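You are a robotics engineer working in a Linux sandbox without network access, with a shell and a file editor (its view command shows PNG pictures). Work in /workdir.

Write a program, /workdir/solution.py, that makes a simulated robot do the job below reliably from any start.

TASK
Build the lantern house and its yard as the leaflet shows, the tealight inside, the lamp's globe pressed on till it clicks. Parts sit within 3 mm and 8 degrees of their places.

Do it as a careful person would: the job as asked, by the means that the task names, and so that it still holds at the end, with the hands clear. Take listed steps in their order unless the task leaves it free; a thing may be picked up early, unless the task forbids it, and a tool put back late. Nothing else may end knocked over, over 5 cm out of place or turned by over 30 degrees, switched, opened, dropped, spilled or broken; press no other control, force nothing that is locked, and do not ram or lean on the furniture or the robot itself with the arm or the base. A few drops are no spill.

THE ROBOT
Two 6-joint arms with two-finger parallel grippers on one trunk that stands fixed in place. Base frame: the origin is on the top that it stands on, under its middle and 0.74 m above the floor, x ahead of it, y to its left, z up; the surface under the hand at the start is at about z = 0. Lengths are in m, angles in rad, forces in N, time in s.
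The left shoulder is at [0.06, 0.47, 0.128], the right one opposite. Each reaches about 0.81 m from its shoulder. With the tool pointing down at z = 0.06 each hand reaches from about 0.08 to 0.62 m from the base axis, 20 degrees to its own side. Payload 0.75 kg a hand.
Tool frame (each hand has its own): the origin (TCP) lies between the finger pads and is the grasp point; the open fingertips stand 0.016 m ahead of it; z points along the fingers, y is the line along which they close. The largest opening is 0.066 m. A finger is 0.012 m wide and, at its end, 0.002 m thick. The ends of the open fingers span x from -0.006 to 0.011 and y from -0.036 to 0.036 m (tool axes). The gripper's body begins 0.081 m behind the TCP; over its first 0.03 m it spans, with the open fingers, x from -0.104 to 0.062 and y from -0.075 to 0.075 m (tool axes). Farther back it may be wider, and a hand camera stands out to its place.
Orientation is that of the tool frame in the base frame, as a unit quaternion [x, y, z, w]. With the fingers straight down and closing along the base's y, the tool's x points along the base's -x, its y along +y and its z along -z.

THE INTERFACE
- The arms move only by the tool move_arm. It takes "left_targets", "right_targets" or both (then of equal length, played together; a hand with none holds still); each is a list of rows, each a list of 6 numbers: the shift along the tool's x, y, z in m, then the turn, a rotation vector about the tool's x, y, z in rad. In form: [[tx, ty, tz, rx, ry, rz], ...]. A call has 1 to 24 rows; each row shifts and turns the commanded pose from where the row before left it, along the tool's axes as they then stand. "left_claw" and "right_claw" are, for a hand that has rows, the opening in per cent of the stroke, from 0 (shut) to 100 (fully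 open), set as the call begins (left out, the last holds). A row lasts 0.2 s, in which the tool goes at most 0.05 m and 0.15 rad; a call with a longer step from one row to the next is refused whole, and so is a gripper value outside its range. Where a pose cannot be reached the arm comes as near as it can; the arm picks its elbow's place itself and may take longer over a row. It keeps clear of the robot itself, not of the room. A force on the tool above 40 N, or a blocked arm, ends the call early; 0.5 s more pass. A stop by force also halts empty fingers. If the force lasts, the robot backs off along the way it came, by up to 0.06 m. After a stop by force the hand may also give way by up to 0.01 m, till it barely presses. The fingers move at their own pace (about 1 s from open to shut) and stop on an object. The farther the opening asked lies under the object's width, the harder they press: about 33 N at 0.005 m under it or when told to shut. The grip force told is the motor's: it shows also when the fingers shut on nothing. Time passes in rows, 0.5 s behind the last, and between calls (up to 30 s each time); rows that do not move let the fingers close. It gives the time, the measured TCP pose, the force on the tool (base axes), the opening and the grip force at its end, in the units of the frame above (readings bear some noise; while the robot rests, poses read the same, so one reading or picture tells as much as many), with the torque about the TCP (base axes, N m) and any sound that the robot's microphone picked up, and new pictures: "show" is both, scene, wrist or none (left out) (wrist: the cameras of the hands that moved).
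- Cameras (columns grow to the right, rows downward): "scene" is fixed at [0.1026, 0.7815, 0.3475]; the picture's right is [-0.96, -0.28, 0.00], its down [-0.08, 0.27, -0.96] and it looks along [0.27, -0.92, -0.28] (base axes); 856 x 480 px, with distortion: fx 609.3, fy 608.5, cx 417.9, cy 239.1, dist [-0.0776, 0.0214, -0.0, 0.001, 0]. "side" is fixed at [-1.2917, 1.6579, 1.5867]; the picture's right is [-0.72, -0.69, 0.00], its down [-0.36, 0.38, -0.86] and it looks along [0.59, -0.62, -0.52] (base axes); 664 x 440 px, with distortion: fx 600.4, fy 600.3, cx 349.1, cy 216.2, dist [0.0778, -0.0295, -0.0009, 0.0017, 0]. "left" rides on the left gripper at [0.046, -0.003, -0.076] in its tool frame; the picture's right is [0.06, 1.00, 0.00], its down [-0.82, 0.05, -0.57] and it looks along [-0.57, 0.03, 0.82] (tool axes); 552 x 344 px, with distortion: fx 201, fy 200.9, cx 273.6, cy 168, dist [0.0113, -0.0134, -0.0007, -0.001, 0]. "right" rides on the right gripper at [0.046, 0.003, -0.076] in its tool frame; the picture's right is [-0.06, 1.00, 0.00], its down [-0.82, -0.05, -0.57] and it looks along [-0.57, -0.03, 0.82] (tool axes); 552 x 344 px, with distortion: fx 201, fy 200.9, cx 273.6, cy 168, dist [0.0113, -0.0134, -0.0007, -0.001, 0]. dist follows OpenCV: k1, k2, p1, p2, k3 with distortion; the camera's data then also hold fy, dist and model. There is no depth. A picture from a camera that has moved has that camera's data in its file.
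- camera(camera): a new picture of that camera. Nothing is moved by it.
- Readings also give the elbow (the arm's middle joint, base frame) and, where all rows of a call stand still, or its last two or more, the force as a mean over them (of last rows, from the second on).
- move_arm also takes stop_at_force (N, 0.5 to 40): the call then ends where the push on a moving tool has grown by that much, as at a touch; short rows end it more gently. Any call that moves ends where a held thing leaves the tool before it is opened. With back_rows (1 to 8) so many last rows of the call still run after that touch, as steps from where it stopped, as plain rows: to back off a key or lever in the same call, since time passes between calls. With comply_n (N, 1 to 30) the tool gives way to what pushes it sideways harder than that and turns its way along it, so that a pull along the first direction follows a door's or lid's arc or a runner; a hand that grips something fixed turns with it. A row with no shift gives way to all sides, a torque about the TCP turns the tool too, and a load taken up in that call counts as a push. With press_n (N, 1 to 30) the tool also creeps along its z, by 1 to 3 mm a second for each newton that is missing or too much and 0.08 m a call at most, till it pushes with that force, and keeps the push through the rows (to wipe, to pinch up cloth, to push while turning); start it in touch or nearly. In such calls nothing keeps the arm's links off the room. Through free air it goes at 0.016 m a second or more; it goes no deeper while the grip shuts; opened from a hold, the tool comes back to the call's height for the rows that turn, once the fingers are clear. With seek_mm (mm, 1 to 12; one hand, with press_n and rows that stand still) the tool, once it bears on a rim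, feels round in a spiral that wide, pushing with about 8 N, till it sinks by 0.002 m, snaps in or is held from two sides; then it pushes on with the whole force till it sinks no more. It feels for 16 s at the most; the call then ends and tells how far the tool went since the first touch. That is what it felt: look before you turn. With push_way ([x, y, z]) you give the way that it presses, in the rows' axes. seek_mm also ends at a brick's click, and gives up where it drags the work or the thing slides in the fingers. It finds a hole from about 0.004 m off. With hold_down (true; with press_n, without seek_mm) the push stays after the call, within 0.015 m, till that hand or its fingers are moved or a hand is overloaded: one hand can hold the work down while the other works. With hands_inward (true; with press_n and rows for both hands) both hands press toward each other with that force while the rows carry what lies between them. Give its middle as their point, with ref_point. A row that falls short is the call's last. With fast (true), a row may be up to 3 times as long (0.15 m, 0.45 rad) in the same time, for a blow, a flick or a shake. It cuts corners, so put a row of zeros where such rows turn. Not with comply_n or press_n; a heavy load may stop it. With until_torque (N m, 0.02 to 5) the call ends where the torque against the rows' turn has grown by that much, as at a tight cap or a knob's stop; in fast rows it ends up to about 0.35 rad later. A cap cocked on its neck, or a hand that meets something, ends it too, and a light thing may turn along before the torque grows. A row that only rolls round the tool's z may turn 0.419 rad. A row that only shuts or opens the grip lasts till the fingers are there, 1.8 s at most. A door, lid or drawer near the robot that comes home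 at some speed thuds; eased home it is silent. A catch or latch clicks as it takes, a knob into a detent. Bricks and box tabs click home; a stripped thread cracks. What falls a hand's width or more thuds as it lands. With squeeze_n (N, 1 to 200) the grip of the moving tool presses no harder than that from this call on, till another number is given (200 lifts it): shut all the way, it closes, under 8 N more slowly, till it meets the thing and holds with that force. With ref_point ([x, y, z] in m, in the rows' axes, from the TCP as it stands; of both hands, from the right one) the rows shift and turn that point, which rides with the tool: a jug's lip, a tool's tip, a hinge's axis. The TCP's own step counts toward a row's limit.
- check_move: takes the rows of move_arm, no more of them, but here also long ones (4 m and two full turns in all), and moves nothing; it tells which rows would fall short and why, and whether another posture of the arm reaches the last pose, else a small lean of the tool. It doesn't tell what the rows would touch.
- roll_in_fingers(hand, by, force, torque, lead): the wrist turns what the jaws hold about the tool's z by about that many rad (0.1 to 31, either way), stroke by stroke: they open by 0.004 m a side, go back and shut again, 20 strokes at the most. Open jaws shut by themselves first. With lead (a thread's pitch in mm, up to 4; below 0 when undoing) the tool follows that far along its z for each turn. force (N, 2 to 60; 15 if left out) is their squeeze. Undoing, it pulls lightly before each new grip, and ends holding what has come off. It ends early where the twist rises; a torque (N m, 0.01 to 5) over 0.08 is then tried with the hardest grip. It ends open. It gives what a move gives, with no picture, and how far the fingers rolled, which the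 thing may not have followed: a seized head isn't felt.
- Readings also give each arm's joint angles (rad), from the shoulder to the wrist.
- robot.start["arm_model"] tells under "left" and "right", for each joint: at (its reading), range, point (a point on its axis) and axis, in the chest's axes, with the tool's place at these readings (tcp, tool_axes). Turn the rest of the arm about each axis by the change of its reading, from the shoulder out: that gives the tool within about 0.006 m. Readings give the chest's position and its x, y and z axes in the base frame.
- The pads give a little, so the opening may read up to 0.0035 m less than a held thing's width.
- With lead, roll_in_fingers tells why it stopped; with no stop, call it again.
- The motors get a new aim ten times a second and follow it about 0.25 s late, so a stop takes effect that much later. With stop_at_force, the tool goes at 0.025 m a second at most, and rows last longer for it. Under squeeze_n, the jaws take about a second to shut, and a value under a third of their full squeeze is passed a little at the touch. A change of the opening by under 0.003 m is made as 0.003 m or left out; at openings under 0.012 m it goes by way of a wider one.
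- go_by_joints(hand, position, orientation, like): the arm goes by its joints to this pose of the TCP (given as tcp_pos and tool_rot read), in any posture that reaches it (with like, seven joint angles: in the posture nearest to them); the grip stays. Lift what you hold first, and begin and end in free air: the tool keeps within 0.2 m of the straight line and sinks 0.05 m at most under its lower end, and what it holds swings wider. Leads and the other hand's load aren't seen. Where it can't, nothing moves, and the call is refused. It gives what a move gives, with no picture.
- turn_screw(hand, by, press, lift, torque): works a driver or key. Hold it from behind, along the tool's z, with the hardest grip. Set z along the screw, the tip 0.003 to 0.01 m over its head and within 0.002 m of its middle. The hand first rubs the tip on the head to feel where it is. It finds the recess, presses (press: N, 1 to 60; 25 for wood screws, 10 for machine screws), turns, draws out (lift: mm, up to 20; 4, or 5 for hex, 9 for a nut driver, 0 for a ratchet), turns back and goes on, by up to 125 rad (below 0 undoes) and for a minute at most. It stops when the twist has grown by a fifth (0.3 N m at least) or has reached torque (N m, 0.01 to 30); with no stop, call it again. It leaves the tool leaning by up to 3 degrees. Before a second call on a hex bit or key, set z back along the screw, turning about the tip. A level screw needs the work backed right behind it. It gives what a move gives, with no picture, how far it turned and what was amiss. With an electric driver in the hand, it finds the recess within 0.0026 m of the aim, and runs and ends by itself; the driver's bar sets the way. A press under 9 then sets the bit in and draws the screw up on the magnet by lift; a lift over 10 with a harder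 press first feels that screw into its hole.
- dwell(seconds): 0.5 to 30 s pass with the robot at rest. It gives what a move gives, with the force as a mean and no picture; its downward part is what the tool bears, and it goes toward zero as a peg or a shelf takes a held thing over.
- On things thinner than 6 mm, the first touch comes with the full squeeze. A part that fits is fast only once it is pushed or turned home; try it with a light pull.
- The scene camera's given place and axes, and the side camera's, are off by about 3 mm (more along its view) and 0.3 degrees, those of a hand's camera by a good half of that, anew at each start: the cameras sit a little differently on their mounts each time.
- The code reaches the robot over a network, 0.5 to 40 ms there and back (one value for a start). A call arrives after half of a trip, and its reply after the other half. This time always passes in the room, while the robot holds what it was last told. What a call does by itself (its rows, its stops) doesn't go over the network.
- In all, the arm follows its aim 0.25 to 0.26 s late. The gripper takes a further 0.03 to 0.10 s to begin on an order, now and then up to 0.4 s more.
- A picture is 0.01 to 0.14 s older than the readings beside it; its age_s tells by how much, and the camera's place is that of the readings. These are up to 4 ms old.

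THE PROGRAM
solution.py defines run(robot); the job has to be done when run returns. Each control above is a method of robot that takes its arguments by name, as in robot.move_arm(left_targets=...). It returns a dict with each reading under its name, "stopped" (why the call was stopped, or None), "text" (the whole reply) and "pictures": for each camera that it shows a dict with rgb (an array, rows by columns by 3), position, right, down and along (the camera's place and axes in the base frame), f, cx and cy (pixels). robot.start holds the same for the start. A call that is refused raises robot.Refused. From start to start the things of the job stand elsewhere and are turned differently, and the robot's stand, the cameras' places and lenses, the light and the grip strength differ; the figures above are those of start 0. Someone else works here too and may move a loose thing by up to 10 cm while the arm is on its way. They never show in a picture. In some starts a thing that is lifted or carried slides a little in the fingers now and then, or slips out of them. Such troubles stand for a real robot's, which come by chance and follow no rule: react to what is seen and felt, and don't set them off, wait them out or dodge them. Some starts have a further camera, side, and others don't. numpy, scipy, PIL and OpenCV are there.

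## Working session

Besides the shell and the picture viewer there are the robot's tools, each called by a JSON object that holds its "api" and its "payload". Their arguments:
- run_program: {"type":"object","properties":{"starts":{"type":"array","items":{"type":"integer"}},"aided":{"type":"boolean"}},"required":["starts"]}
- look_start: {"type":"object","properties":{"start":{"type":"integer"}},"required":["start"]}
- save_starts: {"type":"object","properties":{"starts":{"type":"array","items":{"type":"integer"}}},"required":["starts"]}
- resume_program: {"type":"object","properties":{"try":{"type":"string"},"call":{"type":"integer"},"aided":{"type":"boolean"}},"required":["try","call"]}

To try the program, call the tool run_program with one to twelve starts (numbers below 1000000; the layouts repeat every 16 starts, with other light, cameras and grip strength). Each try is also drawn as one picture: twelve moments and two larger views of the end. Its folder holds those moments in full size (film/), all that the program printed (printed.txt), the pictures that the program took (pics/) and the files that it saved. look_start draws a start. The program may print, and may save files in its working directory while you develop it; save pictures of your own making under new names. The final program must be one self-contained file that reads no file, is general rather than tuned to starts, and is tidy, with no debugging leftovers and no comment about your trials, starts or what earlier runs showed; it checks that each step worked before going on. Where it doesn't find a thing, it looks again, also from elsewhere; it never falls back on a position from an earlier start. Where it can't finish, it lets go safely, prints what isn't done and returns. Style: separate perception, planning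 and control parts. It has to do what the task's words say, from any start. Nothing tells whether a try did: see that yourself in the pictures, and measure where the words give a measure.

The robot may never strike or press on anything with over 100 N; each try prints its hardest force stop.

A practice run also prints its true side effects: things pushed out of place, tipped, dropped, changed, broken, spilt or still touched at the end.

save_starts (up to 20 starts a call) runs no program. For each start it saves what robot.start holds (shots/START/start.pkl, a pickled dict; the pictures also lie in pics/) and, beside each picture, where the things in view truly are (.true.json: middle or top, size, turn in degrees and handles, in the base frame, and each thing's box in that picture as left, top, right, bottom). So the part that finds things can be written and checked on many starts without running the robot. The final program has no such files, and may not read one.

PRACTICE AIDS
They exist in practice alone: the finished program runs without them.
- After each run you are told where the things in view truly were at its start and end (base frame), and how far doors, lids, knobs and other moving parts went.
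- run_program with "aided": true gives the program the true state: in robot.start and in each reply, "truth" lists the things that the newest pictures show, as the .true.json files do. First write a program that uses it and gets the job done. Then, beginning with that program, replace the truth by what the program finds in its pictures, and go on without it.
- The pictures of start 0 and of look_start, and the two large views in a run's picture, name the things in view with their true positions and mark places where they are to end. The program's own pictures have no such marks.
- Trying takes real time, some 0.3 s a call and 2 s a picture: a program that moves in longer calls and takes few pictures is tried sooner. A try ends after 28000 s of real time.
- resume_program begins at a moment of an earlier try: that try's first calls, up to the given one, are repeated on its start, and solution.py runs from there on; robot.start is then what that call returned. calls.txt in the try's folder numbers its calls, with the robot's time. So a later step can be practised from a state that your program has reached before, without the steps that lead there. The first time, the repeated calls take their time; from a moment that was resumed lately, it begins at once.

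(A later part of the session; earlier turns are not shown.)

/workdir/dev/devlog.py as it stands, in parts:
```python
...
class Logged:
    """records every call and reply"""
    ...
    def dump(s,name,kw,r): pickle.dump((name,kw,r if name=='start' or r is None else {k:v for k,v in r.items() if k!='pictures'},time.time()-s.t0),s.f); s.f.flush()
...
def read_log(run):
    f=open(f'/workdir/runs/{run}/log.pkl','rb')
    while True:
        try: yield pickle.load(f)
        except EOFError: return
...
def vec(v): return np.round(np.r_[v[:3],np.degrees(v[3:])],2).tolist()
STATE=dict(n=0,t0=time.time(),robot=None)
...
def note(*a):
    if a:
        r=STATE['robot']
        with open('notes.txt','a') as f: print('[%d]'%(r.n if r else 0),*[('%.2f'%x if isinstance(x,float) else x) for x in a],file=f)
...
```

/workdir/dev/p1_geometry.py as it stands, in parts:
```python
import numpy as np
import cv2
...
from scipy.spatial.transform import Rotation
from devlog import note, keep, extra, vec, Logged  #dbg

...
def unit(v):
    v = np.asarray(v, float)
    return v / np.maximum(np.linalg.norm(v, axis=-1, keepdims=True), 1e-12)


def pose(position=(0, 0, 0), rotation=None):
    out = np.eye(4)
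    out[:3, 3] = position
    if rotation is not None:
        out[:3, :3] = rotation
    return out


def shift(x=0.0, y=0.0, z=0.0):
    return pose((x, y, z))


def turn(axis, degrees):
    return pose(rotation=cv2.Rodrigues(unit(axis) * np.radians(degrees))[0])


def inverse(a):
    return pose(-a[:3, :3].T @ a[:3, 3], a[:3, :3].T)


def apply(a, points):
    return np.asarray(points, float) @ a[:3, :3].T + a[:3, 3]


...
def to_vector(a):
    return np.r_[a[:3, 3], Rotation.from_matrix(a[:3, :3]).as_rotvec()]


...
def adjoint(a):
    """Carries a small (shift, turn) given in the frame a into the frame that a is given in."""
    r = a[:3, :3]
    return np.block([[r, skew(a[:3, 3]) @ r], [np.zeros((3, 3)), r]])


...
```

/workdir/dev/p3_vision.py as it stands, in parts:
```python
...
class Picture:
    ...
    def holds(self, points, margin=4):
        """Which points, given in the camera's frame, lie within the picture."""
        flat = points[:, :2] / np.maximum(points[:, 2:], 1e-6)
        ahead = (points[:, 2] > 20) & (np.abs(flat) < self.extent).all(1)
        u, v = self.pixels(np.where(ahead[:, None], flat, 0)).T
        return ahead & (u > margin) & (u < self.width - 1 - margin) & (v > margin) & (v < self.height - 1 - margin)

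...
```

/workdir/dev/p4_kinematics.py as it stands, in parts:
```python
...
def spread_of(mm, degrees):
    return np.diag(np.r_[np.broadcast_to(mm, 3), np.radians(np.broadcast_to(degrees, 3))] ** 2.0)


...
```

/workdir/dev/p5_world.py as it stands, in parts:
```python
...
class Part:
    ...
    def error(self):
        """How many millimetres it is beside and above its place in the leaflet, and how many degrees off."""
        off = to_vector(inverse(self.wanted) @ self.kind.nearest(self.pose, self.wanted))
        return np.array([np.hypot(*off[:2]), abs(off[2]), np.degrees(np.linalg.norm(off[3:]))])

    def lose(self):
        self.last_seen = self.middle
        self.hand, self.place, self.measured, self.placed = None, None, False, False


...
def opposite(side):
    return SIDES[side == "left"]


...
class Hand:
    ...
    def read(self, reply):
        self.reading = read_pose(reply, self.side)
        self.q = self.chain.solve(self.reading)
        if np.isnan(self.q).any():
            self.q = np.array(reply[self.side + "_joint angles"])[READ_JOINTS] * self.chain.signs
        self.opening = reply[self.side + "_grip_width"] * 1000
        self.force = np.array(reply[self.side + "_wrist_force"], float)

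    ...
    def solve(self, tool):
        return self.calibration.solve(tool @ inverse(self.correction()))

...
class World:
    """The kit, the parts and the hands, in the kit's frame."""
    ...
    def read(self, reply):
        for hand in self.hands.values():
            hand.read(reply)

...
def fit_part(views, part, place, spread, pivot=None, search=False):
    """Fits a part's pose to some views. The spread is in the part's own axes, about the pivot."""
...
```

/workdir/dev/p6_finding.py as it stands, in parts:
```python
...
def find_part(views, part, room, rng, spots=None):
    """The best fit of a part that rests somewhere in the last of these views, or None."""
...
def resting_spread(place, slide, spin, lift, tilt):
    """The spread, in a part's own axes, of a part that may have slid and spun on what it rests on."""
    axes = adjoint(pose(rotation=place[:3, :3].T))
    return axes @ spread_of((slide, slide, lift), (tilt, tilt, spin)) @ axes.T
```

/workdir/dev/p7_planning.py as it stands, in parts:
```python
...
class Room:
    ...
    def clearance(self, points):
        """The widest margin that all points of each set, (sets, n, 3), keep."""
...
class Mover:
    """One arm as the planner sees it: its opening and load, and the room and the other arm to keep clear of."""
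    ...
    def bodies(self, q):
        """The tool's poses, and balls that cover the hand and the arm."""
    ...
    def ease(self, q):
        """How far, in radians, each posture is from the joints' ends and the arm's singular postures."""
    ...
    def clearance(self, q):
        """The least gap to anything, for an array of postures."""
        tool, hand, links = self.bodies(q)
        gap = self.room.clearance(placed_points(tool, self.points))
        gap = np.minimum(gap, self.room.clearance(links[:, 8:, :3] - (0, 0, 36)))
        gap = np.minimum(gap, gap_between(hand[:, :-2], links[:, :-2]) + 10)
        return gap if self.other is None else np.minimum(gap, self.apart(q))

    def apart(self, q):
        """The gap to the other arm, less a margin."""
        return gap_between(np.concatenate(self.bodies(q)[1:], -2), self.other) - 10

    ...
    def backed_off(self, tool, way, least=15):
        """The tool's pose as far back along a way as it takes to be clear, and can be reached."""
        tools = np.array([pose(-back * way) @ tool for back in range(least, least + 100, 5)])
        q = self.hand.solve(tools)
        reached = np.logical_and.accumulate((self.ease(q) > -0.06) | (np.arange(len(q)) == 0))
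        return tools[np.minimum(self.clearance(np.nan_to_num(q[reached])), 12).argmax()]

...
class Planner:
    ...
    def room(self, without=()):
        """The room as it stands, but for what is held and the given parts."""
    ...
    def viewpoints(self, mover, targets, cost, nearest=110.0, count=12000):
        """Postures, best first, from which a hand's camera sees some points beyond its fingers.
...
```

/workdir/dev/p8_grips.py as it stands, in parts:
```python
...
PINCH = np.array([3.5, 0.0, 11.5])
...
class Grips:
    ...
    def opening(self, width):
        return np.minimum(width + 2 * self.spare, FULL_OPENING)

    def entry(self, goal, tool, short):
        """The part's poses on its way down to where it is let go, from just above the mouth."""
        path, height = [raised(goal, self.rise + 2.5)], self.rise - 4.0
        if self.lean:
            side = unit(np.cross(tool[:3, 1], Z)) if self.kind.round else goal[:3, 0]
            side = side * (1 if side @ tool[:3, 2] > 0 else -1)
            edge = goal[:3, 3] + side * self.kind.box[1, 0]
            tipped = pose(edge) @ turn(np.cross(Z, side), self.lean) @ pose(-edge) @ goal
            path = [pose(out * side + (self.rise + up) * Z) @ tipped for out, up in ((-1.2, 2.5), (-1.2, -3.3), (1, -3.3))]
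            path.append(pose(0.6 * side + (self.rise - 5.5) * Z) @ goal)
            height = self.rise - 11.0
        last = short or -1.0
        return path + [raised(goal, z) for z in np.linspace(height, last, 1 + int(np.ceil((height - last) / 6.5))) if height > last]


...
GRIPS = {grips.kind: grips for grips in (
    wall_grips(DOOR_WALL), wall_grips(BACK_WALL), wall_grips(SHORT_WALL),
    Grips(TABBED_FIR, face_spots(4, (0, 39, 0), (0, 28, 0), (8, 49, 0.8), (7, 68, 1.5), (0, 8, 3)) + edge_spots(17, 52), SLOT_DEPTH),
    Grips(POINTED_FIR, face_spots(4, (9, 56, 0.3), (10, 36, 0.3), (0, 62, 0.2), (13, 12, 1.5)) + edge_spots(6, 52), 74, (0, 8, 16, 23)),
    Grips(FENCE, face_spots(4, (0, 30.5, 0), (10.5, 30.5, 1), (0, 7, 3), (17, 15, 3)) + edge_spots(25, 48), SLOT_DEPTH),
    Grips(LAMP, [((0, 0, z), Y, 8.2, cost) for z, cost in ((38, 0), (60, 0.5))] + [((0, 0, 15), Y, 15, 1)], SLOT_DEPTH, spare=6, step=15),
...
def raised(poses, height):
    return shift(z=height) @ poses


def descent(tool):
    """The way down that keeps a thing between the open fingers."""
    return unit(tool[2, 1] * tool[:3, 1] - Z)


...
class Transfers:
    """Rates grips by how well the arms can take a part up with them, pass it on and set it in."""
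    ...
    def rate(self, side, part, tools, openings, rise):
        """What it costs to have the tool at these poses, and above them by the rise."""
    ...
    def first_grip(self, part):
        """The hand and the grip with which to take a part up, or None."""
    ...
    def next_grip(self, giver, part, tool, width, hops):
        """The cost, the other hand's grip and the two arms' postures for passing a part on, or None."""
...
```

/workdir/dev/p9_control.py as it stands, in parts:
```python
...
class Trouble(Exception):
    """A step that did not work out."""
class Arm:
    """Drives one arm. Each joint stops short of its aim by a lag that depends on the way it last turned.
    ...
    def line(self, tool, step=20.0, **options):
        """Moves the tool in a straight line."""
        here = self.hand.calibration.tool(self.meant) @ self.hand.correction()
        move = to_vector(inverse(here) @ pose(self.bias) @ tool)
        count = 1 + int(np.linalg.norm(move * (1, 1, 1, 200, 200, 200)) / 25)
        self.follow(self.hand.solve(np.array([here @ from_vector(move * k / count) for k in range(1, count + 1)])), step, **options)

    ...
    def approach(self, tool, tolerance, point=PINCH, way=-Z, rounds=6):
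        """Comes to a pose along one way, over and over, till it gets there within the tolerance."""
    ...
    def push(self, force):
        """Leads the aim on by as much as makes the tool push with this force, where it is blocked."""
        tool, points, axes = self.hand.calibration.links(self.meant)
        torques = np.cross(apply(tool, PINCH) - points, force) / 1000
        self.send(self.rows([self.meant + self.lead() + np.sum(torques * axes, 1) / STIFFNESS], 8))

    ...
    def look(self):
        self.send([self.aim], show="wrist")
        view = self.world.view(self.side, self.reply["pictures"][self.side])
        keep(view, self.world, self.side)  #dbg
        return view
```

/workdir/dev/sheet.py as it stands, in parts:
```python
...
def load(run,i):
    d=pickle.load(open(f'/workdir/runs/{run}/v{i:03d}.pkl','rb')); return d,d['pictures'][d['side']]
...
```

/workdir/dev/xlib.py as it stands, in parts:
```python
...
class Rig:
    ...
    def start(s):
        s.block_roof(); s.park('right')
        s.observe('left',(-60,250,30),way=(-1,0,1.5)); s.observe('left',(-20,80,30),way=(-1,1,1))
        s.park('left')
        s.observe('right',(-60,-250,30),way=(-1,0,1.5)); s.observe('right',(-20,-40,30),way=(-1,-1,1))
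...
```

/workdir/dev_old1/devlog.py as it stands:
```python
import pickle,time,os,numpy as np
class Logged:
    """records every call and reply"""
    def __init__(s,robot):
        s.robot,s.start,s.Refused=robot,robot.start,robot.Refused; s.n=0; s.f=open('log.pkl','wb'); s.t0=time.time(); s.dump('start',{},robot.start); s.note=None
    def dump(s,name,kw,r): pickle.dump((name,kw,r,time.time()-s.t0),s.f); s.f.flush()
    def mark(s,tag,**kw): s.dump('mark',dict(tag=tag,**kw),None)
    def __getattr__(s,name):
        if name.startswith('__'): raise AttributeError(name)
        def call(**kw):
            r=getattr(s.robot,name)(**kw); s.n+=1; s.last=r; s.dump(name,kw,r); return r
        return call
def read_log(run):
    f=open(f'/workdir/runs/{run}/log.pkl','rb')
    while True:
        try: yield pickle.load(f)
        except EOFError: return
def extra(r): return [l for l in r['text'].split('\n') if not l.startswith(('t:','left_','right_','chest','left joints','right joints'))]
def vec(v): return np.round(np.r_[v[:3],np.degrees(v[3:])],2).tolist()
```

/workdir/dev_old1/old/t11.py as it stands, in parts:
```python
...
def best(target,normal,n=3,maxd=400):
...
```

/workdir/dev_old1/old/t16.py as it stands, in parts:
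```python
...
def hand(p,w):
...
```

```bash
cd /workdir/dev; cat > p10_scout.py <<'E'
from p9_control import *
#--
# =====================================================================================
# Control: the two arms together, and looking about with their cameras
# =====================================================================================

PARKED = {"left": np.array([-0.55, 0, 1.25, 0, 1.6, 0]), "right": np.array([0.55, 0, 1.25, 0, 1.6, 0])}
OVERVIEWS = (("left", (-60, 250, 30), (-1, 0, 1.5), 170), ("left", (-20, 80, 30), (-1, 1, 1), 170),
             ("left", (-230, 60, 10), Z, 270), ("left", (-240, -30, 10), (0, 0.7, 1), 240),
             ("right", (-60, -250, 30), (-1, 0, 1.5), 170), ("right", (-20, -40, 30), (-1, -1, 1), 170),
             ("right", (-260, -110, 10), Z, 270), ("right", (-200, -330, 10), Z, 270))


def from_way(way):
    """A viewpoint's cost, for seeing a thing from one direction."""
    return lambda ways, distances: distances / 200 + np.linalg.norm(ways - unit(way), axis=1)


def askance(way):
    """A viewpoint's cost, for seeing a thing from another direction than this, and not too low."""
    return lambda ways, distances: distances / 150 + 2 * np.abs(ways @ way - 0.4) + np.abs(ways[:, 2] - 0.6)


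class Crew:
    """The two arms, which keep out of each other's way."""

    def __init__(self, robot, world, planner):
        self.world, self.planner = world, planner
        self.arms = {side: Arm(robot, world, planner, side) for side in SIDES}

    def park(self, side):
        if np.abs(self.arms[side].meant - PARKED[side]).max() > 0.05:
            self.arms[side].go(PARKED[side])

    def go(self, side, posture, opening=None):
        """Sends an arm to a posture; the other one makes way if it has to."""
        arm = self.arms[side]
        if np.isnan(posture).any():
            raise Trouble(f"out of the {side} arm's reach")
        if self.planner.mover(side, opening).apart(posture) < 25 or not arm.go(posture, opening):
            self.park(opposite(side))
            if not arm.go(posture, opening):
                raise Trouble(f"no clear way for the {side} arm")

    def observe(self, side, targets, cost, nearest=110.0, beside=()):
        """A view of some points from a good place, or None. The other arm may yet take the postures given."""
        mover, other = self.planner.mover(side), self.planner.mover(opposite(side))
        mover.other = np.concatenate([mover.other, *(balls for q in beside for balls in other.bodies(q)[1:])])
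        for posture in islice(self.planner.viewpoints(mover, targets, cost, nearest), 4):
            if self.arms[side].go(posture):
                return self.arms[side].look()
        return None

    def side_of(self, point):
        return SIDES[int(point[1] < self.world.trunk[1, 3])]


class Scout:
    """Finds parts and measures them."""

    def __init__(self, world, planner, crew):
        self.world, self.planner, self.crew = world, planner, crew

    def find(self, views, part, spots=None):
        """Looks for a part in these views and tells whether it is there."""
        fit = find_part(views, part, self.planner.room([part]), self.planner.rng, spots)
        note('find', part.name, fit and (fit.merit, fit.match, fit.count, apply(fit.pose, part.kind.middle), fit.pose[:3, 2]))  #dbg
        if fit:
            part.place = fit.pose
        return bool(fit)

    def overview(self, side, target, way, nearest):
        self.crew.park(opposite(side))
        return self.crew.observe(side, target, from_way(way), nearest)

    def survey(self):
        """Looks over the whole table, which calibrates the arms, and finds the loose parts, the biggest first."""
        views = [view for view in (self.overview(*entry) for entry in OVERVIEWS) if view]
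        for part in sorted((part for part in self.world.parts if part.place is None), key=lambda part: -part.kind.radius):
            fits = []
            for view in views:
                view.others.update({p.name: (p.kind.shape, p.place) for p in self.world.parts if p.place is not None})
                if view.eye[0] < -100 and not any(fit.match > 0.75 and fit.merit > 2 for fit in fits):
                    fits += filter(None, [find_part([view], part, self.planner.room([part]), self.planner.rng)])
            if fits:
                part.place = max(fits, key=lambda fit: fit.merit).pose
            note('survey', part.name, [(round(f.merit, 2), round(f.match, 2), apply(f.pose, part.kind.middle).round()) for f in fits])  #dbg

    def search(self, part):
        """Looks for a lost part, first where it was last seen."""
        near = [] if part.last_seen is None else [(*part.last_seen[:2], 20.0)]
        for entry in [(self.crew.side_of(spot), spot, Z, 220) for spot in near] + list(OVERVIEWS):
            view = self.overview(*entry)
            if view and self.find([view], part):
                return
        raise Trouble(f"the {part.name} was not found")

    def close_views(self, part):
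        side, nearest = self.crew.side_of(part.middle), 105 + part.kind.radius
        self.crew.park(opposite(side))
        first = self.crew.observe(side, part.middle, from_way(Z), nearest)
        way = unit(first.eye - part.middle) if first else Z
        return list(filter(None, [first, self.crew.observe(side, part.middle, askance(way), nearest)]))

    def locate(self, part):
        """Makes sure that a part's pose is known well enough to plan a grip."""
        for _ in range(3):
            if part.measured:
                return
            if part.place is None:
                self.search(part)
            views = self.close_views(part)
            part.measured = bool(views) and self.find(views, part, [part.middle])
            if not part.measured:
                part.lose()
        if not part.measured:
            raise Trouble(f"the {part.name} was not found")

    def refit(self, part, views, spread=(1.5, 3, 0.4, 2)):
        """Measures a resting part anew; it is lost if the views show that it is not there."""
        fit = fit_part(views, part, part.place, resting_spread(part.place, *spread), search=True)
        if fit.expected >= 20 and fit.match < 0.45:
            part.lose()
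            raise Trouble(f"the {part.name} is not where it was")
        part.place = fit.pose if fit.expected >= 20 else part.place

    def refit_held(self, part, views):
        """Measures how a part sits in the fingers, between which it may have slid and swung."""
        tool = inverse(part.in_hand)
        axes = adjoint(pose(rotation=tool[:3, :3]))
        fit = fit_part(views, part, part.pose, axes @ spread_of((3, 0.8, 3), (2, 6, 2)) @ axes.T, apply(tool, PINCH), True)
        if fit.match < 0.45:
            raise Trouble(f"the {part.name} was not seen in the fingers")
        part.in_hand = inverse(part.hand.tool) @ fit.pose
E
cat > p11_job.py <<'E'
from p10_scout import *
#--
# =====================================================================================
# Control: the job
# =====================================================================================

ALLOWED_ERROR = np.array([1.8, 1.5, 5.0])
DITHER = ((0, 0), (0, 0), (0.3, 0.3), (-0.3, -0.3), (-0.5, 0.5), (0.5, -0.5))


class Builder:
    def __init__(self, robot):
        self.world = World(robot.start)
        for side in SIDES:
            self.world.view(side, robot.start["pictures"][side])
        self.planner = Planner(self.world)
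        self.transfers = Transfers(self.world, self.planner)
        self.crew = Crew(robot, self.world, self.planner)
        self.scout = Scout(self.world, self.planner, self.crew)
        self.arms = self.crew.arms

    def withdraw(self, side, way=-Z, least=20):
        arm = self.arms[side]
        arm.line(self.planner.mover(side).backed_off(arm.hand.tool, way, least))

    def close_on(self, side, part, width):
        """Shuts a hand on a part and checks that it got the right width of it."""
        arm = self.arms[side]
        arm.grip(0)
        note('closed', part.name, arm.hand.opening, width)  #dbg
        if abs(arm.hand.opening + 0.8 - width) > 1.5 + 0.03 * width:
            arm.grip(GRIPS[part.kind].opening(width))
            raise Trouble(f"the fingers missed the {part.name}")
        part.in_hand, part.hand, part.width = inverse(arm.hand.tool) @ part.pose, arm.hand, width

    def take(self, part):
        plan = self.transfers.first_grip(part)
        if plan is None:
            part.measured = False
            raise Trouble(f"no grip on the {part.name} is in reach")
        (side, index), grips = plan, GRIPS[part.kind]
        arm, grip, width = self.arms[side], grips.tools[index], grips.widths[index]
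        way = descent(part.place @ grip)
        hover = self.planner.mover(side, FULL_OPENING).backed_off(part.place @ grip, way, 35)
        self.crew.go(side, arm.hand.solve(hover), FULL_OPENING)
        before = part.place
        self.scout.refit(part, [arm.look()])
        tool = part.kind.nearest(part.place, before) @ grip
        arm.grip(grips.opening(width))
        arm.approach(pose(-14 * way) @ tool, 1.5, way=way)
        arm.approach(tool, 0.8, way=way)
        part.measured = part.placed = False
        self.close_on(side, part, width)
        self.withdraw(side, least=25)

    def setting(self, part):
        """The cost, the pose and the height of letting go that suit the present grip best."""
        costs = self.transfers.setting(part.hand.side, part, inverse(part.in_hand)[None], [part.width])[..., 0]
        short, variant = np.unravel_index(costs.argmin(), costs.shape)
        return costs.min(), part.kind.turns[variant], GRIPS[part.kind].shorts[short]

    def hand_over(self, part, plan):
        _, index, postures = plan
        grips, giver = GRIPS[part.kind], self.arms[part.hand.side]
        taker, grip, width = self.arms[opposite(giver.side)], grips.tools[index], grips.widths[index]
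        self.crew.go(giver.side, postures[0][0])
        ready = self.planner.mover(taker.side, FULL_OPENING)
        ready = next((q for q in (taker.hand.solve(part.pose @ grip @ shift(z=-back)) for back in range(70, 30, -10))
                      if ready.ease(q) > 0), postures[0][1])
        self.crew.go(taker.side, ready, grips.opening(width) + 6)
        before = part.pose
        self.scout.refit_held(part, [giver.look(), taker.look()])
        tool = part.kind.nearest(part.pose, before) @ grip
        taker.approach(tool @ shift(z=-25), 1.5, way=tool[:3, 2])
        taker.approach(tool, 1.0, way=tool[:3, 2])
        given = part.width
        self.close_on(taker.side, part, width)
        giver.grip(grips.opening(given) + 4)
        giver.line(giver.hand.tool @ shift(z=-50))

    def watch(self, part, postures):
        """Brings the free hand's camera to where it sees what the holding hand's cannot."""
        tool = part.hand.tool
        own = unit(apply(tool, part.hand.calibration.mount[:3, 3]) - part.middle)

        def cost(ways, distances):
            facing = np.abs(ways @ tool[:3, 1])
            slant = 1.5 * (1 - facing) if part.kind.flat else np.abs(ways @ own) + np.abs(facing - 0.5)
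            return distances / 150 + slant + np.abs(ways[:, 2] - 0.5)

        foot = apply(part.pose, (0, 0, part.kind.box[0, 2] + 3))
        return self.crew.observe(opposite(part.hand.side), [foot, part.middle], cost, 100 + 0.5 * part.kind.radius, postures)

    def lower(self, part, path, play):
        """Leads a held part down a path into its place, and tells whether it got there."""
        arm, grip = self.arms[part.hand.side], inverse(part.in_hand)
        foot = apply(part.in_hand, (0, 0, part.kind.box[0, 2]))
        arm.approach(path[0] @ grip, play, foot, rounds=8)
        for place in path[1:]:
            arm.line(place @ grip, 10)
            miss = arm.miss(place @ grip, foot)
            note('lower', place[2, 3], miss)  #dbg
            if miss[2] > 3.5:
                return False
        return True

    def set_in(self, part):
        side, grips = part.hand.side, GRIPS[part.kind]
        arm, helper = self.arms[side], self.arms[opposite(side)]
        _, variant, short = self.setting(part)
        low = part.goal @ variant @ inverse(part.in_hand)
        hover = raised(low, grips.rise + 14)
        self.crew.go(side, arm.hand.solve(self.planner.mover(side).backed_off(hover, -Z, 0)))
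        arm.line(hover)
        own = arm.look()
        view = self.watch(part, arm.hand.solve(np.array([raised(low, short), raised(hover, 30)])))
        if view is None:
            raise Trouble(f"no view of the {part.name}")
        views = [own, view]
        for dither in DITHER:
            if part.seat:
                self.scout.refit(part.seat, views, (0.7, 2, 0.4, 2))
            self.scout.refit_held(part, views)
            goal = part.kind.nearest(part.goal, part.pose) @ shift(*dither)
            path = grips.entry(goal, goal @ inverse(part.in_hand), short)
            arrived = self.lower(part, path, 0.4)
            views = [arm.look(), helper.look()]
            self.scout.refit_held(part, views)
            off = to_vector(inverse(goal) @ part.pose)
            note('set', part.name, arrived, short, vec(off))  #dbg
            if off[2] < short + 2 and np.hypot(*off[:2]) < 2.5:
                break
            arm.line(raised(path[0], 8) @ inverse(part.in_hand))
            views = [arm.look(), helper.look()]
        else:
            raise Trouble(f"the {part.name} did not go in")
        part.place, part.hand = goal, None
        arm.grip(grips.opening(part.width))
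        self.withdraw(side, descent(arm.hand.tool), 25 + short)
        self.scout.refit(part, [arm.look(), helper.look()], (0.7, 2, 1.5, 2))
        note('RESULT', part.name, part.error())  #dbg
        part.measured, part.placed = True, part.kind is GLOBE or (part.error() < ALLOWED_ERROR).all()
        if not part.placed:
            raise Trouble(f"the {part.name} does not sit right")

    def press_home(self, part):
        """Presses the globe down with two fingertips till it clicks."""
        tips = np.array([turn(Z, a) @ turn(Y, 180) @ shift(-PINCH[0], 0, -FINGERTIP - 9.4) for a in range(0, 360, 15)])
        rated = {side: self.transfers.rate(side, part, pose(part.middle) @ tips, np.full(len(tips), 7.0), 30) for side in SIDES}
        side = min(SIDES, key=lambda side: rated[side].min())
        arm, tip = self.arms[side], tips[rated[side].argmin()]
        self.crew.go(side, arm.hand.solve(raised(pose(part.place[:3, 3]) @ tip, 25)), 7.0)
        self.scout.refit(part, [arm.look()], (0.7, 2, 0.5, 2))
        tool = pose(part.place[:3, 3]) @ tip
        arm.approach(raised(tool, 3), 0.6)
        arm.line(raised(tool, -1.5))
        for force in (6, 12, 18, 24, 30):
            arm.push(-force * Z)
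            note('press', force, arm.miss(tool))  #dbg
            if "click" in arm.reply["text"]:
                break
        arm.push(0 * Z)
        self.withdraw(side)
        self.scout.refit(part, [arm.look(), self.arms[opposite(side)].look()], (0.7, 2, 1.5, 2))
        note('RESULT', part.name, part.error())  #dbg

    def install(self, part):
        if not part.hand:
            self.scout.locate(part)
            self.take(part)
        for _ in range(2):
            if np.isfinite(self.setting(part)[0]):
                break
            plans = (self.transfers.next_grip(part.hand.side, part, inverse(part.in_hand), part.width, hops) for hops in (1, 2))
            plan = next(filter(None, plans), None)
            if plan is None:
                raise Trouble(f"the {part.name} cannot be set in with this grip")
            self.hand_over(part, plan)
        self.set_in(part)
        if part.kind is GLOBE:
            self.press_home(part)

    def recover(self):
        for part in self.world.parts:
            if part.hand and not part.hand.holds(part):
                part.lose()
        for side in SIDES:
            if self.planner.mover(side).clearance(self.arms[side].hand.q[None])[0] < 12:
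                self.withdraw(side)

    def build(self, parts):
        for part in parts:
            checkpoint(self, part.name)  #dbg
            for _ in range(2):
                try:
                    self.install(part)
                    break
                except Trouble as trouble:
                    note('TROUBLE', trouble)  #dbg
                    self.recover()
            if part.hand:
                return
E
sed -i 's/^import numpy as np$/from itertools import islice\n\nimport numpy as np/; s/from devlog import note, keep, extra, vec, Logged /from devlog import note, keep, extra, vec, Logged, checkpoint, restore /' p1_geometry.py
cat >> devlog.py <<'E'
def _singles():
    import p5_world
    return {k:v for k,v in vars(p5_world).items() if isinstance(v,p5_world.Kind)}
def checkpoint(b,tag):
    S={id(v):k for k,v in _singles().items()}; r=STATE['robot']; S[id(r)]='robot'
    class P(pickle.Pickler):
        def persistent_id(s,o): return S.get(id(o))
    b.planner.rooms={}; rep={s:a.reply for s,a in b.arms.items()}
    for a in b.arms.values(): a.reply={k:v for k,v in a.reply.items() if k!='pictures'}
    with open('c%04d.pkl'%r.n,'wb') as f: P(f).dump(b)
    note('=====',tag,'%.0fs'%(time.time()-r.t0))
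def restore(run,n,robot=None):
    S=_singles(); S['robot']=robot
    class U(pickle.Unpickler):
        def persistent_load(s,k): return S[k]
    if robot is not None: robot.n=n
    return U(open('/workdir/runs/%s/c%04d.pkl'%(run,n),'rb')).load()
E
python - <<'E'
import re
s=open('p8_grips.py').read()
s=s.replace('''        path, height = [raised(goal, self.rise + 2.5)], self.rise - 4.0''','''        path, height = [goal @ shift(z=self.rise + 2.5)], self.rise - 4.0''')
s=s.replace('''        return path + [raised(goal, z) for z in''','''        return path + [goal @ shift(z=z) for z in''')
open('p8_grips.py','w').write(s)
E
cat > ../solution.py <<'E'
import sys; sys.path.insert(0,'/workdir/dev')
from p11_job import *
def run(robot):
    robot=Logged(robot); b=Builder(robot); b.scout.survey()
    b.build(b.world.parts[:3])
E
python -c "import p11_job"
```

```text
(no output)
```

{"api": "run_program", "payload": {"starts": [0]}}

```text
start 0: the program crashed; ended at 117 s after 30 calls; force stops 0; side effects: house light is still touched; picture: runs/013_start0/film.png
truly, at the start (base frame, m): battery tealight middle [0.277, -0.23, 0.027], turned -68.0 degrees; door wall middle [0.264, 0.286, 0.041], turned -90.0 degrees; two window wall middle [0.332, 0.286, 0.041], turned -90.0 degrees; short wall middle [0.4, 0.286, 0.041], turned -90.0 degrees; short wall middle [0.468, 0.286, 0.041], turned -90.0 degrees; picket fence middle [0.264, 0.176, 0.031], turned -90.0 degrees; picket fence middle [0.332, 0.176, 0.031], turned -90.0 degrees; picket fence middle [0.4, 0.176, 0.031], turned -90.0 degrees; tabbed fir half middle [0.334, -0.249, 0.052], turned -90.0 degrees; pointed fir half middle [0.334, -0.354, 0.049], turned -90.0 degrees; tabbed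 fir half middle [0.402, -0.249, 0.052], turned -90.0 degrees; pointed fir half middle [0.402, -0.354, 0.049], turned -90.0 degrees; tabbed fir half middle [0.47, -0.249, 0.052], turned -90.0 degrees; pointed fir half middle [0.47, -0.354, 0.049], turned -90.0 degrees; lamp post middle [0.254, -0.294, 0.052], turned -90.0 degrees; snowy roof middle [0.129, -0.15, 0.033], turned 173.0 degrees
truly, at the end (base frame, m): battery tealight middle [0.277, -0.233, 0.049], turned -68.0 degrees; door wall middle [0.264, 0.286, 0.041], turned -90.0 degrees; two window wall middle [0.332, 0.286, 0.041], turned -90.0 degrees; short wall middle [0.4, 0.286, 0.041], turned -90.0 degrees; short wall middle [0.468, 0.286, 0.041], turned -90.0 degrees; picket fence middle [0.264, 0.176, 0.031], turned -90.0 degrees; picket fence middle [0.332, 0.176, 0.031], turned -90.0 degrees; picket fence middle [0.4, 0.176, 0.031], turned -90.0 degrees; tabbed fir half middle [0.334, -0.249, 0.052], turned -90.0 degrees; pointed fir half middle [0.334, -0.354, 0.049], turned -90.0 degrees; tabbed fir half middle [0.402, -0.249, 0.052], turned -90.0 degrees; pointed fir half middle [0.402, -0.354, 0.049], turned -90.0 degrees; tabbed fir half middle [0.47, -0.249, 0.052], turned -90.0 degrees; pointed fir half middle [0.47, -0.354, 0.049], turned -90.0 degrees; lamp post middle [0.254, -0.294, 0.052], turned -90.0 degrees; snowy roof middle [0.129, -0.15, 0.033], turned 173.0 degrees
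Traceback (most recent call last):
  File "solution.py", line 5, in run
    b.build(b.world.parts[:3])
    ~~~~~~~^^^^^^^^^^^^^^^^^^^
  File "/workdir/dev/p11_job.py", line 196, in build
    self.install(part)
    ~~~~~~~~~~~~^^^^^^
  File "/workdir/dev/p11_job.py", line 172, in install
    if np.isfinite(self.setting(part)[0]):
                   ~~~~~~~~~~~~^^^^^^
  File "/workdir/dev/p11_job.py", line 58, in setting
    costs = self.transfers.setting(part.hand.side, part, inverse(part.in_hand)[None], [part.width])[..., 0]
            ~~~~~~~~~~~~~~~~~~~~~~^^^^^^^^^^^^^^^^^^^^^^^^^^^^^^^^^^^^^^^^^^^^^^^^^^^^^^^^^^^^^^^^^
  File "/workdir/dev/p8_grips.py", line 140, in setting
    openings = np.tile(grips.opening(widths), len(part.kind.turns))
                       ~~~~~~~~~~~~~^^^^^^^^
  File "/workdir/dev/p8_grips.py", line 38, in opening
    return np.minimum(width + 2 * self.spare, FULL_OPENING)
                      ~~~~~~^~~~~~~~~~~~~~~~
TypeError: can only concatenate list (not "float") to list
```

```bash
cd /workdir/dev; sed -i 's/\[None\], \[part.width\])/[None], np.array([part.width]))/' p11_job.py; cat ../runs/013_start0/notes.txt | cut -c1-220
```

```text
[3] view 0 left m 0.71 n 253 [0.35, 0.45, 0.5, 0.05, -0.12, -0.04]
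[5] view 1 left m 0.80 n 548 [0.19, 0.58, 0.01, 0.1, -0.2, 0.1]
[7] view 2 left m 0.74 n 373 [-0.54, -0.88, -0.75, 0.01, -0.05, 0.05]
[9] view 3 left m 0.82 n 701 [0.89, 0.13, -0.52, 0.07, -0.16, 0.21]
[12] view 4 right m 0.96 n 362 [0.67, -0.07, -0.26, 0.0, 0.04, 0.05]
[14] view 5 right m 0.85 n 637 [0.55, -0.08, -1.04, 0.11, 0.09, 0.19]
[16] view 6 right m 0.82 n 462 [-0.85, -0.1, -0.52, 0.07, 0.05, -0.14]
[18] view 7 right m 0.95 n 358 [-0.24, 0.64, -0.88, 0.27, -0.04, 0.0]
[18] fit roof m 1.00 n 119 [-0.61, 2.84, -0.26, -0.69, -1.73, -1.12] sd [0.31, 0.71, 0.59, 1.82, 1.21, 1.23]
[18] fit roof m 0.85 n 116 [0.62, -2.84, -0.28, 0.73, 1.49, -0.93] sd [0.3, 0.72, 0.59, 1.82, 1.22, 1.24]
[18] survey roof [(np.float64(2.6), 1.0, array([-292., -117.,   33.]))]
[18] fit tealight m 0.00 n 0 [-0.0, -0.0, -0.03, 0.01, 0.0, -0.0] sd [2.0, 2.0, 0.7, 4.0, 4.0, 5.0]
[18] fit tealight m 0.08 n 6 [-2.06, 1.01, -0.27, 1.37, 2.51, -0.1] sd [1.22, 1.66, 0.67, 3.37, 3.6, 4.97]
[18] fit tealight m 0.67 n 6 [1.06, 1.21, -0.18, 1.2, 0.31, 0.1] sd [1.15, 1.1, 0.67, 3.47, 3.84, 4.99]
[18] fit tealight m 0.06 n 1 [-1.21, -0.07, -0.0, 0.01, 1.04, 0.09] sd [0.94, 0.71, 2.0, 4.01, 4.76, 4.0]
[18] fit tealight m 0.56 n 32 [1.36, -0.48, -0.21, -2.94, -8.78, -0.39] sd [0.64, 0.52, 0.82, 2.35, 1.68, 4.78]
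[18] fit tealight m 0.93 n 40 [-2.76, 3.82, -0.86, -1.63, -1.7, -0.01] sd [0.79, 0.72, 0.61, 1.33, 1.32, 4.86]
[18] fit tealight m 0.08 n 7 [0.61, -0.73, 1.0, -0.1, -1.73, -0.17] sd [0.91, 1.08, 1.06, 3.44, 3.04, 4.23]
[18] fit tealight m 0.04 n 3 [0.21, -0.21, -0.86, 1.5, -0.55, 0.04] sd [1.88, 0.98, 1.42, 3.16, 4.59, 4.15]
[18] fit tealight m 0.16 n 14 [-1.54, -1.51, 0.64, 4.09, -6.55, 0.18] sd [1.45, 1.65, 0.63, 2.55, 2.43, 4.95]
[18] fit tealight m 0.00 n 0 [0.0, 0.0, 0.0, 0.0, 0.0, 0.0] sd [2.0, 2.0, 0.7, 4.0, 4.0, 5.0]
[18] fit tealight m 0.05 n 2 [0.62, -0.13, 0.92, 0.03, 0.61, 0.03] sd [1.72, 0.83, 1.51, 4.07, 4.86, 4.0]
[18] fit tealight m 0.02 n 1 [0.03, -0.18, 0.01, 0.1, -0.0, -0.02] sd [1.99, 1.38, 0.69, 3.89, 4.0, 5.0]
[18] fit tealight m 0.42 n 13 [-0.73, -2.33, -0.54, -0.45, 1.23, 0.03] sd [0.8, 0.61, 1.46, 3.15, 3.17, 3.99]
[18] fit tealight m 0.03 n 1 [0.41, 0.26, -0.01, 0.07, -0.2, 0.01] sd [1.81, 1.94, 0.7, 3.98, 3.98, 5.0]
[18] fit tealight m 0.26 n 9 [-1.84, -0.88, -1.55, 0.33, 1.01, -0.24] sd [0.8, 1.37, 1.14, 3.95, 3.58, 4.48]
[18] survey tealight [(np.float64(1.67), 0.93, array([-144., -197.,   26.]))]
[18] fit chimney m 0.00 n 0 [0.07, 0.1, 0.16, -0.27, 0.22, -0.02] sd [1.74, 1.53, 1.71, 4.25, 4.46, 4.3]
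[18] fit chimney m 0.56 n 9 [0.56, 1.2, 0.26, -1.27, 1.02, -0.04] sd [0.69, 1.01, 1.45, 4.16, 3.57, 4.0]
[18] fit chimney m 0.00 n 0 [0.0, 0.0, 0.0, 0.0, 0.0, 0.0] sd [1.33, 1.65, 2.0, 4.66, 4.39, 4.0]
[18] fit chimney m 0.76 n 44 [-0.13, 0.77, 0.43, -1.27, -2.08, -0.04] sd [0.71, 0.38, 0.17, 1.54, 1.32, 4.01]
[18] survey chimney [(np.float64(2.83), 0.76, array([-239.,  114.,    9.]))]
[18] fit globe m 1.00 n 41 [0.63, 0.21, 0.39, 0.73, 0.03, 0.36] sd [0.31, 0.38, 0.64, 3.81, 3.79, 4.48]
[18] survey globe [(np.float64(4.05), 1.0, array([-143., -379.,   18.]))]
[18] ===== tealight 118s
[20] view 8 right m 0.87 n 320 [-0.19, -0.1, 0.16, -0.02, 0.03, -0.06]
[22] view 9 right m 0.76 n 126 [0.3, -0.01, -1.09, 0.16, -0.03, -0.04]
[22] fit tealight m 0.73 n 230 [-0.42, 0.28, -0.66, -4.3, 0.02, -0.41] sd [0.07, 0.06, 0.08, 0.32, 0.3, 2.38]
[22] find tealight (np.float64(2.644534888984643), 0.7301587301587301, 230, array([-144.72, -195.53,   26.87]), array([0.01, 0.02, 1.  ]))
[22] plan tealight right 4.95 direct 4.95 [ 0.  -0.  12.5] [-0.07 -0.11 -0.99]
[24] view 10 right m 0.65 n 98 [0.09, -0.36, 0.51, 0.11, 0.15, 0.03]
[24] fit tealight m 0.85 n 135 [0.39, 0.27, 0.5, -0.08, 1.58, -0.17] sd [0.09, 0.1, 0.26, 0.48, 0.56, 1.94]
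[26] miss [2.02 1.05 0.62]
[27] miss [-1.03 -0.13 -0.69]
[28] miss [-0.47 -0.62 -0.11]
[29] closed tealight 36.20 37
```

{"api": "run_program", "payload": {"starts": [0]}}

```text
start 0: the program ran to its end; ended at 116 s after 33 calls; force stops 0; side effects: house light is still touched; picture: runs/014_start0/film.png
truly, at the start (base frame, m): battery tealight middle [0.277, -0.23, 0.027], turned -68.0 degrees; door wall middle [0.264, 0.286, 0.041], turned -90.0 degrees; two window wall middle [0.332, 0.286, 0.041], turned -90.0 degrees; short wall middle [0.4, 0.286, 0.041], turned -90.0 degrees; short wall middle [0.468, 0.286, 0.041], turned -90.0 degrees; picket fence middle [0.264, 0.176, 0.031], turned -90.0 degrees; picket fence middle [0.332, 0.176, 0.031], turned -90.0 degrees; picket fence middle [0.4, 0.176, 0.031], turned -90.0 degrees; tabbed fir half middle [0.334, -0.249, 0.052], turned -90.0 degrees; pointed fir half middle [0.334, -0.354, 0.049], turned -90.0 degrees; tabbed fir half middle [0.402, -0.249, 0.052], turned -90.0 degrees; pointed fir half middle [0.402, -0.354, 0.049], turned -90.0 degrees; tabbed fir half middle [0.47, -0.249, 0.052], turned -90.0 degrees; pointed fir half middle [0.47, -0.354, 0.049], turned -90.0 degrees; lamp post middle [0.254, -0.294, 0.052], turned -90.0 degrees; snowy roof middle [0.129, -0.15, 0.033], turned 173.0 degrees
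truly, at the end (base frame, m): battery tealight middle [0.275, -0.235, 0.066], turned -68.0 degrees; door wall middle [0.264, 0.286, 0.041], turned -90.0 degrees; two window wall middle [0.332, 0.286, 0.041], turned -90.0 degrees; short wall middle [0.4, 0.286, 0.041], turned -90.0 degrees; short wall middle [0.468, 0.286, 0.041], turned -90.0 degrees; picket fence middle [0.264, 0.176, 0.031], turned -90.0 degrees; picket fence middle [0.332, 0.176, 0.031], turned -90.0 degrees; picket fence middle [0.4, 0.176, 0.031], turned -90.0 degrees; tabbed fir half middle [0.334, -0.249, 0.052], turned -90.0 degrees; pointed fir half middle [0.334, -0.354, 0.049], turned -90.0 degrees; tabbed fir half middle [0.402, -0.249, 0.052], turned -90.0 degrees; pointed fir half middle [0.402, -0.354, 0.049], turned -90.0 degrees; tabbed fir half middle [0.47, -0.249, 0.052], turned -90.0 degrees; pointed fir half middle [0.47, -0.354, 0.049], turned -90.0 degrees; lamp post middle [0.254, -0.294, 0.052], turned -90.0 degrees; snowy roof middle [0.129, -0.15, 0.033], turned 173.0 degrees
```

```bash
cd /workdir; cat > nt.sh <<'E'
#!/bin/bash
# nt.sh run from to [pattern to drop]
awk -v a=${2:-0} -v b=${3:-99999} '{n=substr($1,2,length($1)-2)+0; if(n>=a&&n<=b) print}' /workdir/runs/$1*/notes.txt | sed 's/np.float64//g; s/array//g; s/ sd \[.*//; s/\(\.[0-9][0-9]\)[0-9]\+/\1/g; s/  */ /g' | grep -vE "${4:-zzzz}" | cut -c1-200
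E
chmod +x nt.sh; ./nt.sh 014 20
```

```text
[20] view 8 right m 0.91 n 354 [0.07, -0.1, -0.02, -0.16, 0.02, 0.02]
[22] view 9 right m 0.92 n 259 [1.01, -0.1, -0.21, 0.11, 0.05, -0.08]
[22] fit tealight m 0.78 n 267 [-0.55, -0.36, -0.42, -3.5, 2.04, 1.7]
[22] find tealight ((2.41), 0.77, 267, ([-145.2 , -195.79, 27.4 ]), ([ 0.01, -0.02, 1. ]))
[22] plan tealight right 5.01 direct 5.01 [ 0. 0. 12.5] [ 0.07 0.11 -0.99]
[24] view 10 right m 0.86 n 435 [-0.45, 0.18, -0.28, 0.05, 0.11, 0.1]
[24] fit tealight m 0.94 n 154 [-0.28, -0.23, -0.23, -0.29, -3.06, -0.85]
[26] miss [ 1.98 -0.5 0.61]
[27] miss [-1.02 0.5 0.02]
[28] miss [-0.76 0.31 0.41]
[29] miss [ 0.54 0.98 -0.19]
[30] miss [ 0.28 -0.1 0.02]
[31] closed tealight 36.50 37
[32] TROUBLE no clear way for the right arm
[33] TROUBLE no clear way for the right arm
```

```bash
cd /workdir/dev; python - <<'E'
s=open('p11_job.py').read()
s=s.replace("""                    note('TROUBLE', trouble)  #dbg
""","""                    note('TROUBLE', trouble); checkpoint(self, 'trouble')  #dbg
""")
open('p11_job.py','w').write(s)
E
cat > t11.py <<'E'
from p11_job import *
from devlog import *
b=restore('014_start0',18); L=list(read_log('014_start0')); w=b.world
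w.read(L[31][2]); part=w.parts[0]; h=w.hands['right']; part.place=shift(-145,-196,9)
part.in_hand=inverse(h.tool)@part.place; part.hand=h; part.width=37
w.read(L[32][2])
c,variant,short=b.setting(part); print(c,short)
low=part.goal@variant@inverse(part.in_hand); hover=raised(low,18.8); m=b.planner.mover('right')
T=m.backed_off(hover,-Z,0); print(T,h.tool); q=h.solve(T); print(q,h.q,m.clearance(np.array([q,h.q])),m.ease(np.array([q,h.q])),m.apart(q))
for dz in range(0,120,10):
    q=h.solve(raised(hover,dz)); print(dz,m.clearance(q[None]),m.ease(q))
for dz in range(0,120,10):
    q=h.solve(raised(h.tool,dz)); print(dz,m.clearance(q[None]),m.ease(q))
E
python t11.py
```

```text
inf 0
[[ 0.44 -0.9  -0.05 31.3 ]
 [-0.88 -0.44  0.15  1.39]
 [-0.16 -0.02 -0.99 93.06]
 [ 0.    0.    0.    1.  ]] [[  -0.88   -0.45    0.15 -144.23]
 [  -0.45    0.89    0.04 -197.9 ]
 [  -0.15   -0.03   -0.99   55.2 ]
 [   0.      0.      0.      1.  ]]
[ 0.8   0.97  0.47  0.1   1.66 -1.26] [ 0.89 -0.    2.2  -0.17  0.85  0.47] [8. 8.] [-0.02  0.55] 187.86593954820364
0 [-1.] 0.09757141716683809
10 [3.] 0.05582090665627676
20 [5.] 0.005316725223340091
30 [8.] -0.05918841720680515
40 [12.] -0.1545321970676374/workdir/dev/p7_planning.py:82: RuntimeWarning: invalid value encountered in cast
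  i, j = (np.clip((points[..., k] - MAP_ORIGIN[k]) / CELL + 0.5, 0, MAP_SIZE[k] - 1).astype(np.int32) for k in (0, 1))
Traceback (most recent call last):
  File "/workdir/dev/t11.py", line 11, in <module>
    q=h.solve(raised(hover,dz)); print(dz,m.clearance(q[None]),m.ease(q))
                                          ~~~~~~~~~~~^^^^^^^^^
  File "/workdir/dev/p7_planning.py", line 130, in clearance
    gap = self.room.clearance(placed_points(tool, self.points))
  File "/workdir/dev/p7_planning.py", line 93, in clearance
    within = within[z[within] < grown[cells[within]]]
                                ~~~~~^^^^^^^^^^^^^^^
IndexError: index -2147483648 is out of bounds for axis 0 with size 277200
```

```bash
cd /workdir/dev; cat > t11.py <<'E'
from p11_job import *
from devlog import *
b=restore('014_start0',18); w=b.world
part=w.parts[0]; h=w.hands['right']
for op in (46,42):
  m=Mover(h,b.planner.room([part]),op)
  for zz in (12.5,14):
   for tilt in (-15,-11,-7.5,-4,0,4,7.5,11,15):
    row=[]
    for yaw in (0,75,90,105,180,255,270,285):
        T=part.goal@shift(z=zz)@turn(Z,yaw)@turn(Y,180+tilt)@pose(-PINCH)
        q=h.solve(np.array([T,raised(T,19)]))
        e=m.ease(q).min()
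        row.append('%5.2f/%2d'%(e,m.clearance(q[:1])[0]) if e>-0.2 else '    -   ')
    print(op,zz,'%5.1f'%tilt,*row)
E
python t11.py | head -18
```

```text
46 12.5 -15.0  0.32/-1     -        -        -        -     0.21/-1  0.31/-1  0.35/-1
46 12.5 -11.0  0.26/-1     -        -        -        -     0.12/-1  0.23/-1  0.30/-1
46 12.5  -7.5  0.14/ 1     -        -        -        -     0.02/-1  0.11/-1  0.17/-1
46 12.5  -4.0 -0.04/ 3     -        -        -        -    -0.12/-1 -0.05/ 1 -0.01/-1
46 12.5   0.0     -        -        -        -        -        -        -        -   
46 12.5   4.0     -    -0.03/-1  0.05/-1  0.11/-1  0.08/ 1     -        -        -   
46 12.5   7.5     -     0.08/-1  0.18/-1  0.25/-1  0.21/-1     -        -        -   
46 12.5  11.0     -     0.17/-1  0.28/-1  0.33/-1  0.30/-1     -        -        -   
46 12.5  15.0     -     0.25/-1  0.33/-1  0.38/-1  0.35/-1     -        -        -   
46 14 -15.0  0.33/-1     -        -        -        -     0.21/-1  0.31/-1  0.35/-1
46 14 -11.0  0.26/-1     -        -        -        -     0.12/-1  0.23/-1  0.30/-1
46 14  -7.5  0.13/ 1     -        -        -        -     0.02/-1  0.11/ 1  0.17/-1
46 14  -4.0 -0.05/ 5     -        -        -        -    -0.14/-1 -0.06/ 3 -0.02/-1
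46 14   0.0     -        -        -        -        -        -        -        -   
46 14   4.0     -    -0.04/-1  0.05/-1  0.10/-1  0.07/ 1     -        -        -   
46 14   7.5     -     0.08/-1  0.18/-1  0.25/-1  0.21/-1     -        -        -   
46 14  11.0     -     0.16/-1  0.28/-1  0.33/-1  0.30/-1     -        -        -   
46 14  15.0     -     0.24/-1  0.33/-1  0.38/-1  0.35/-1     -        -        -   
```

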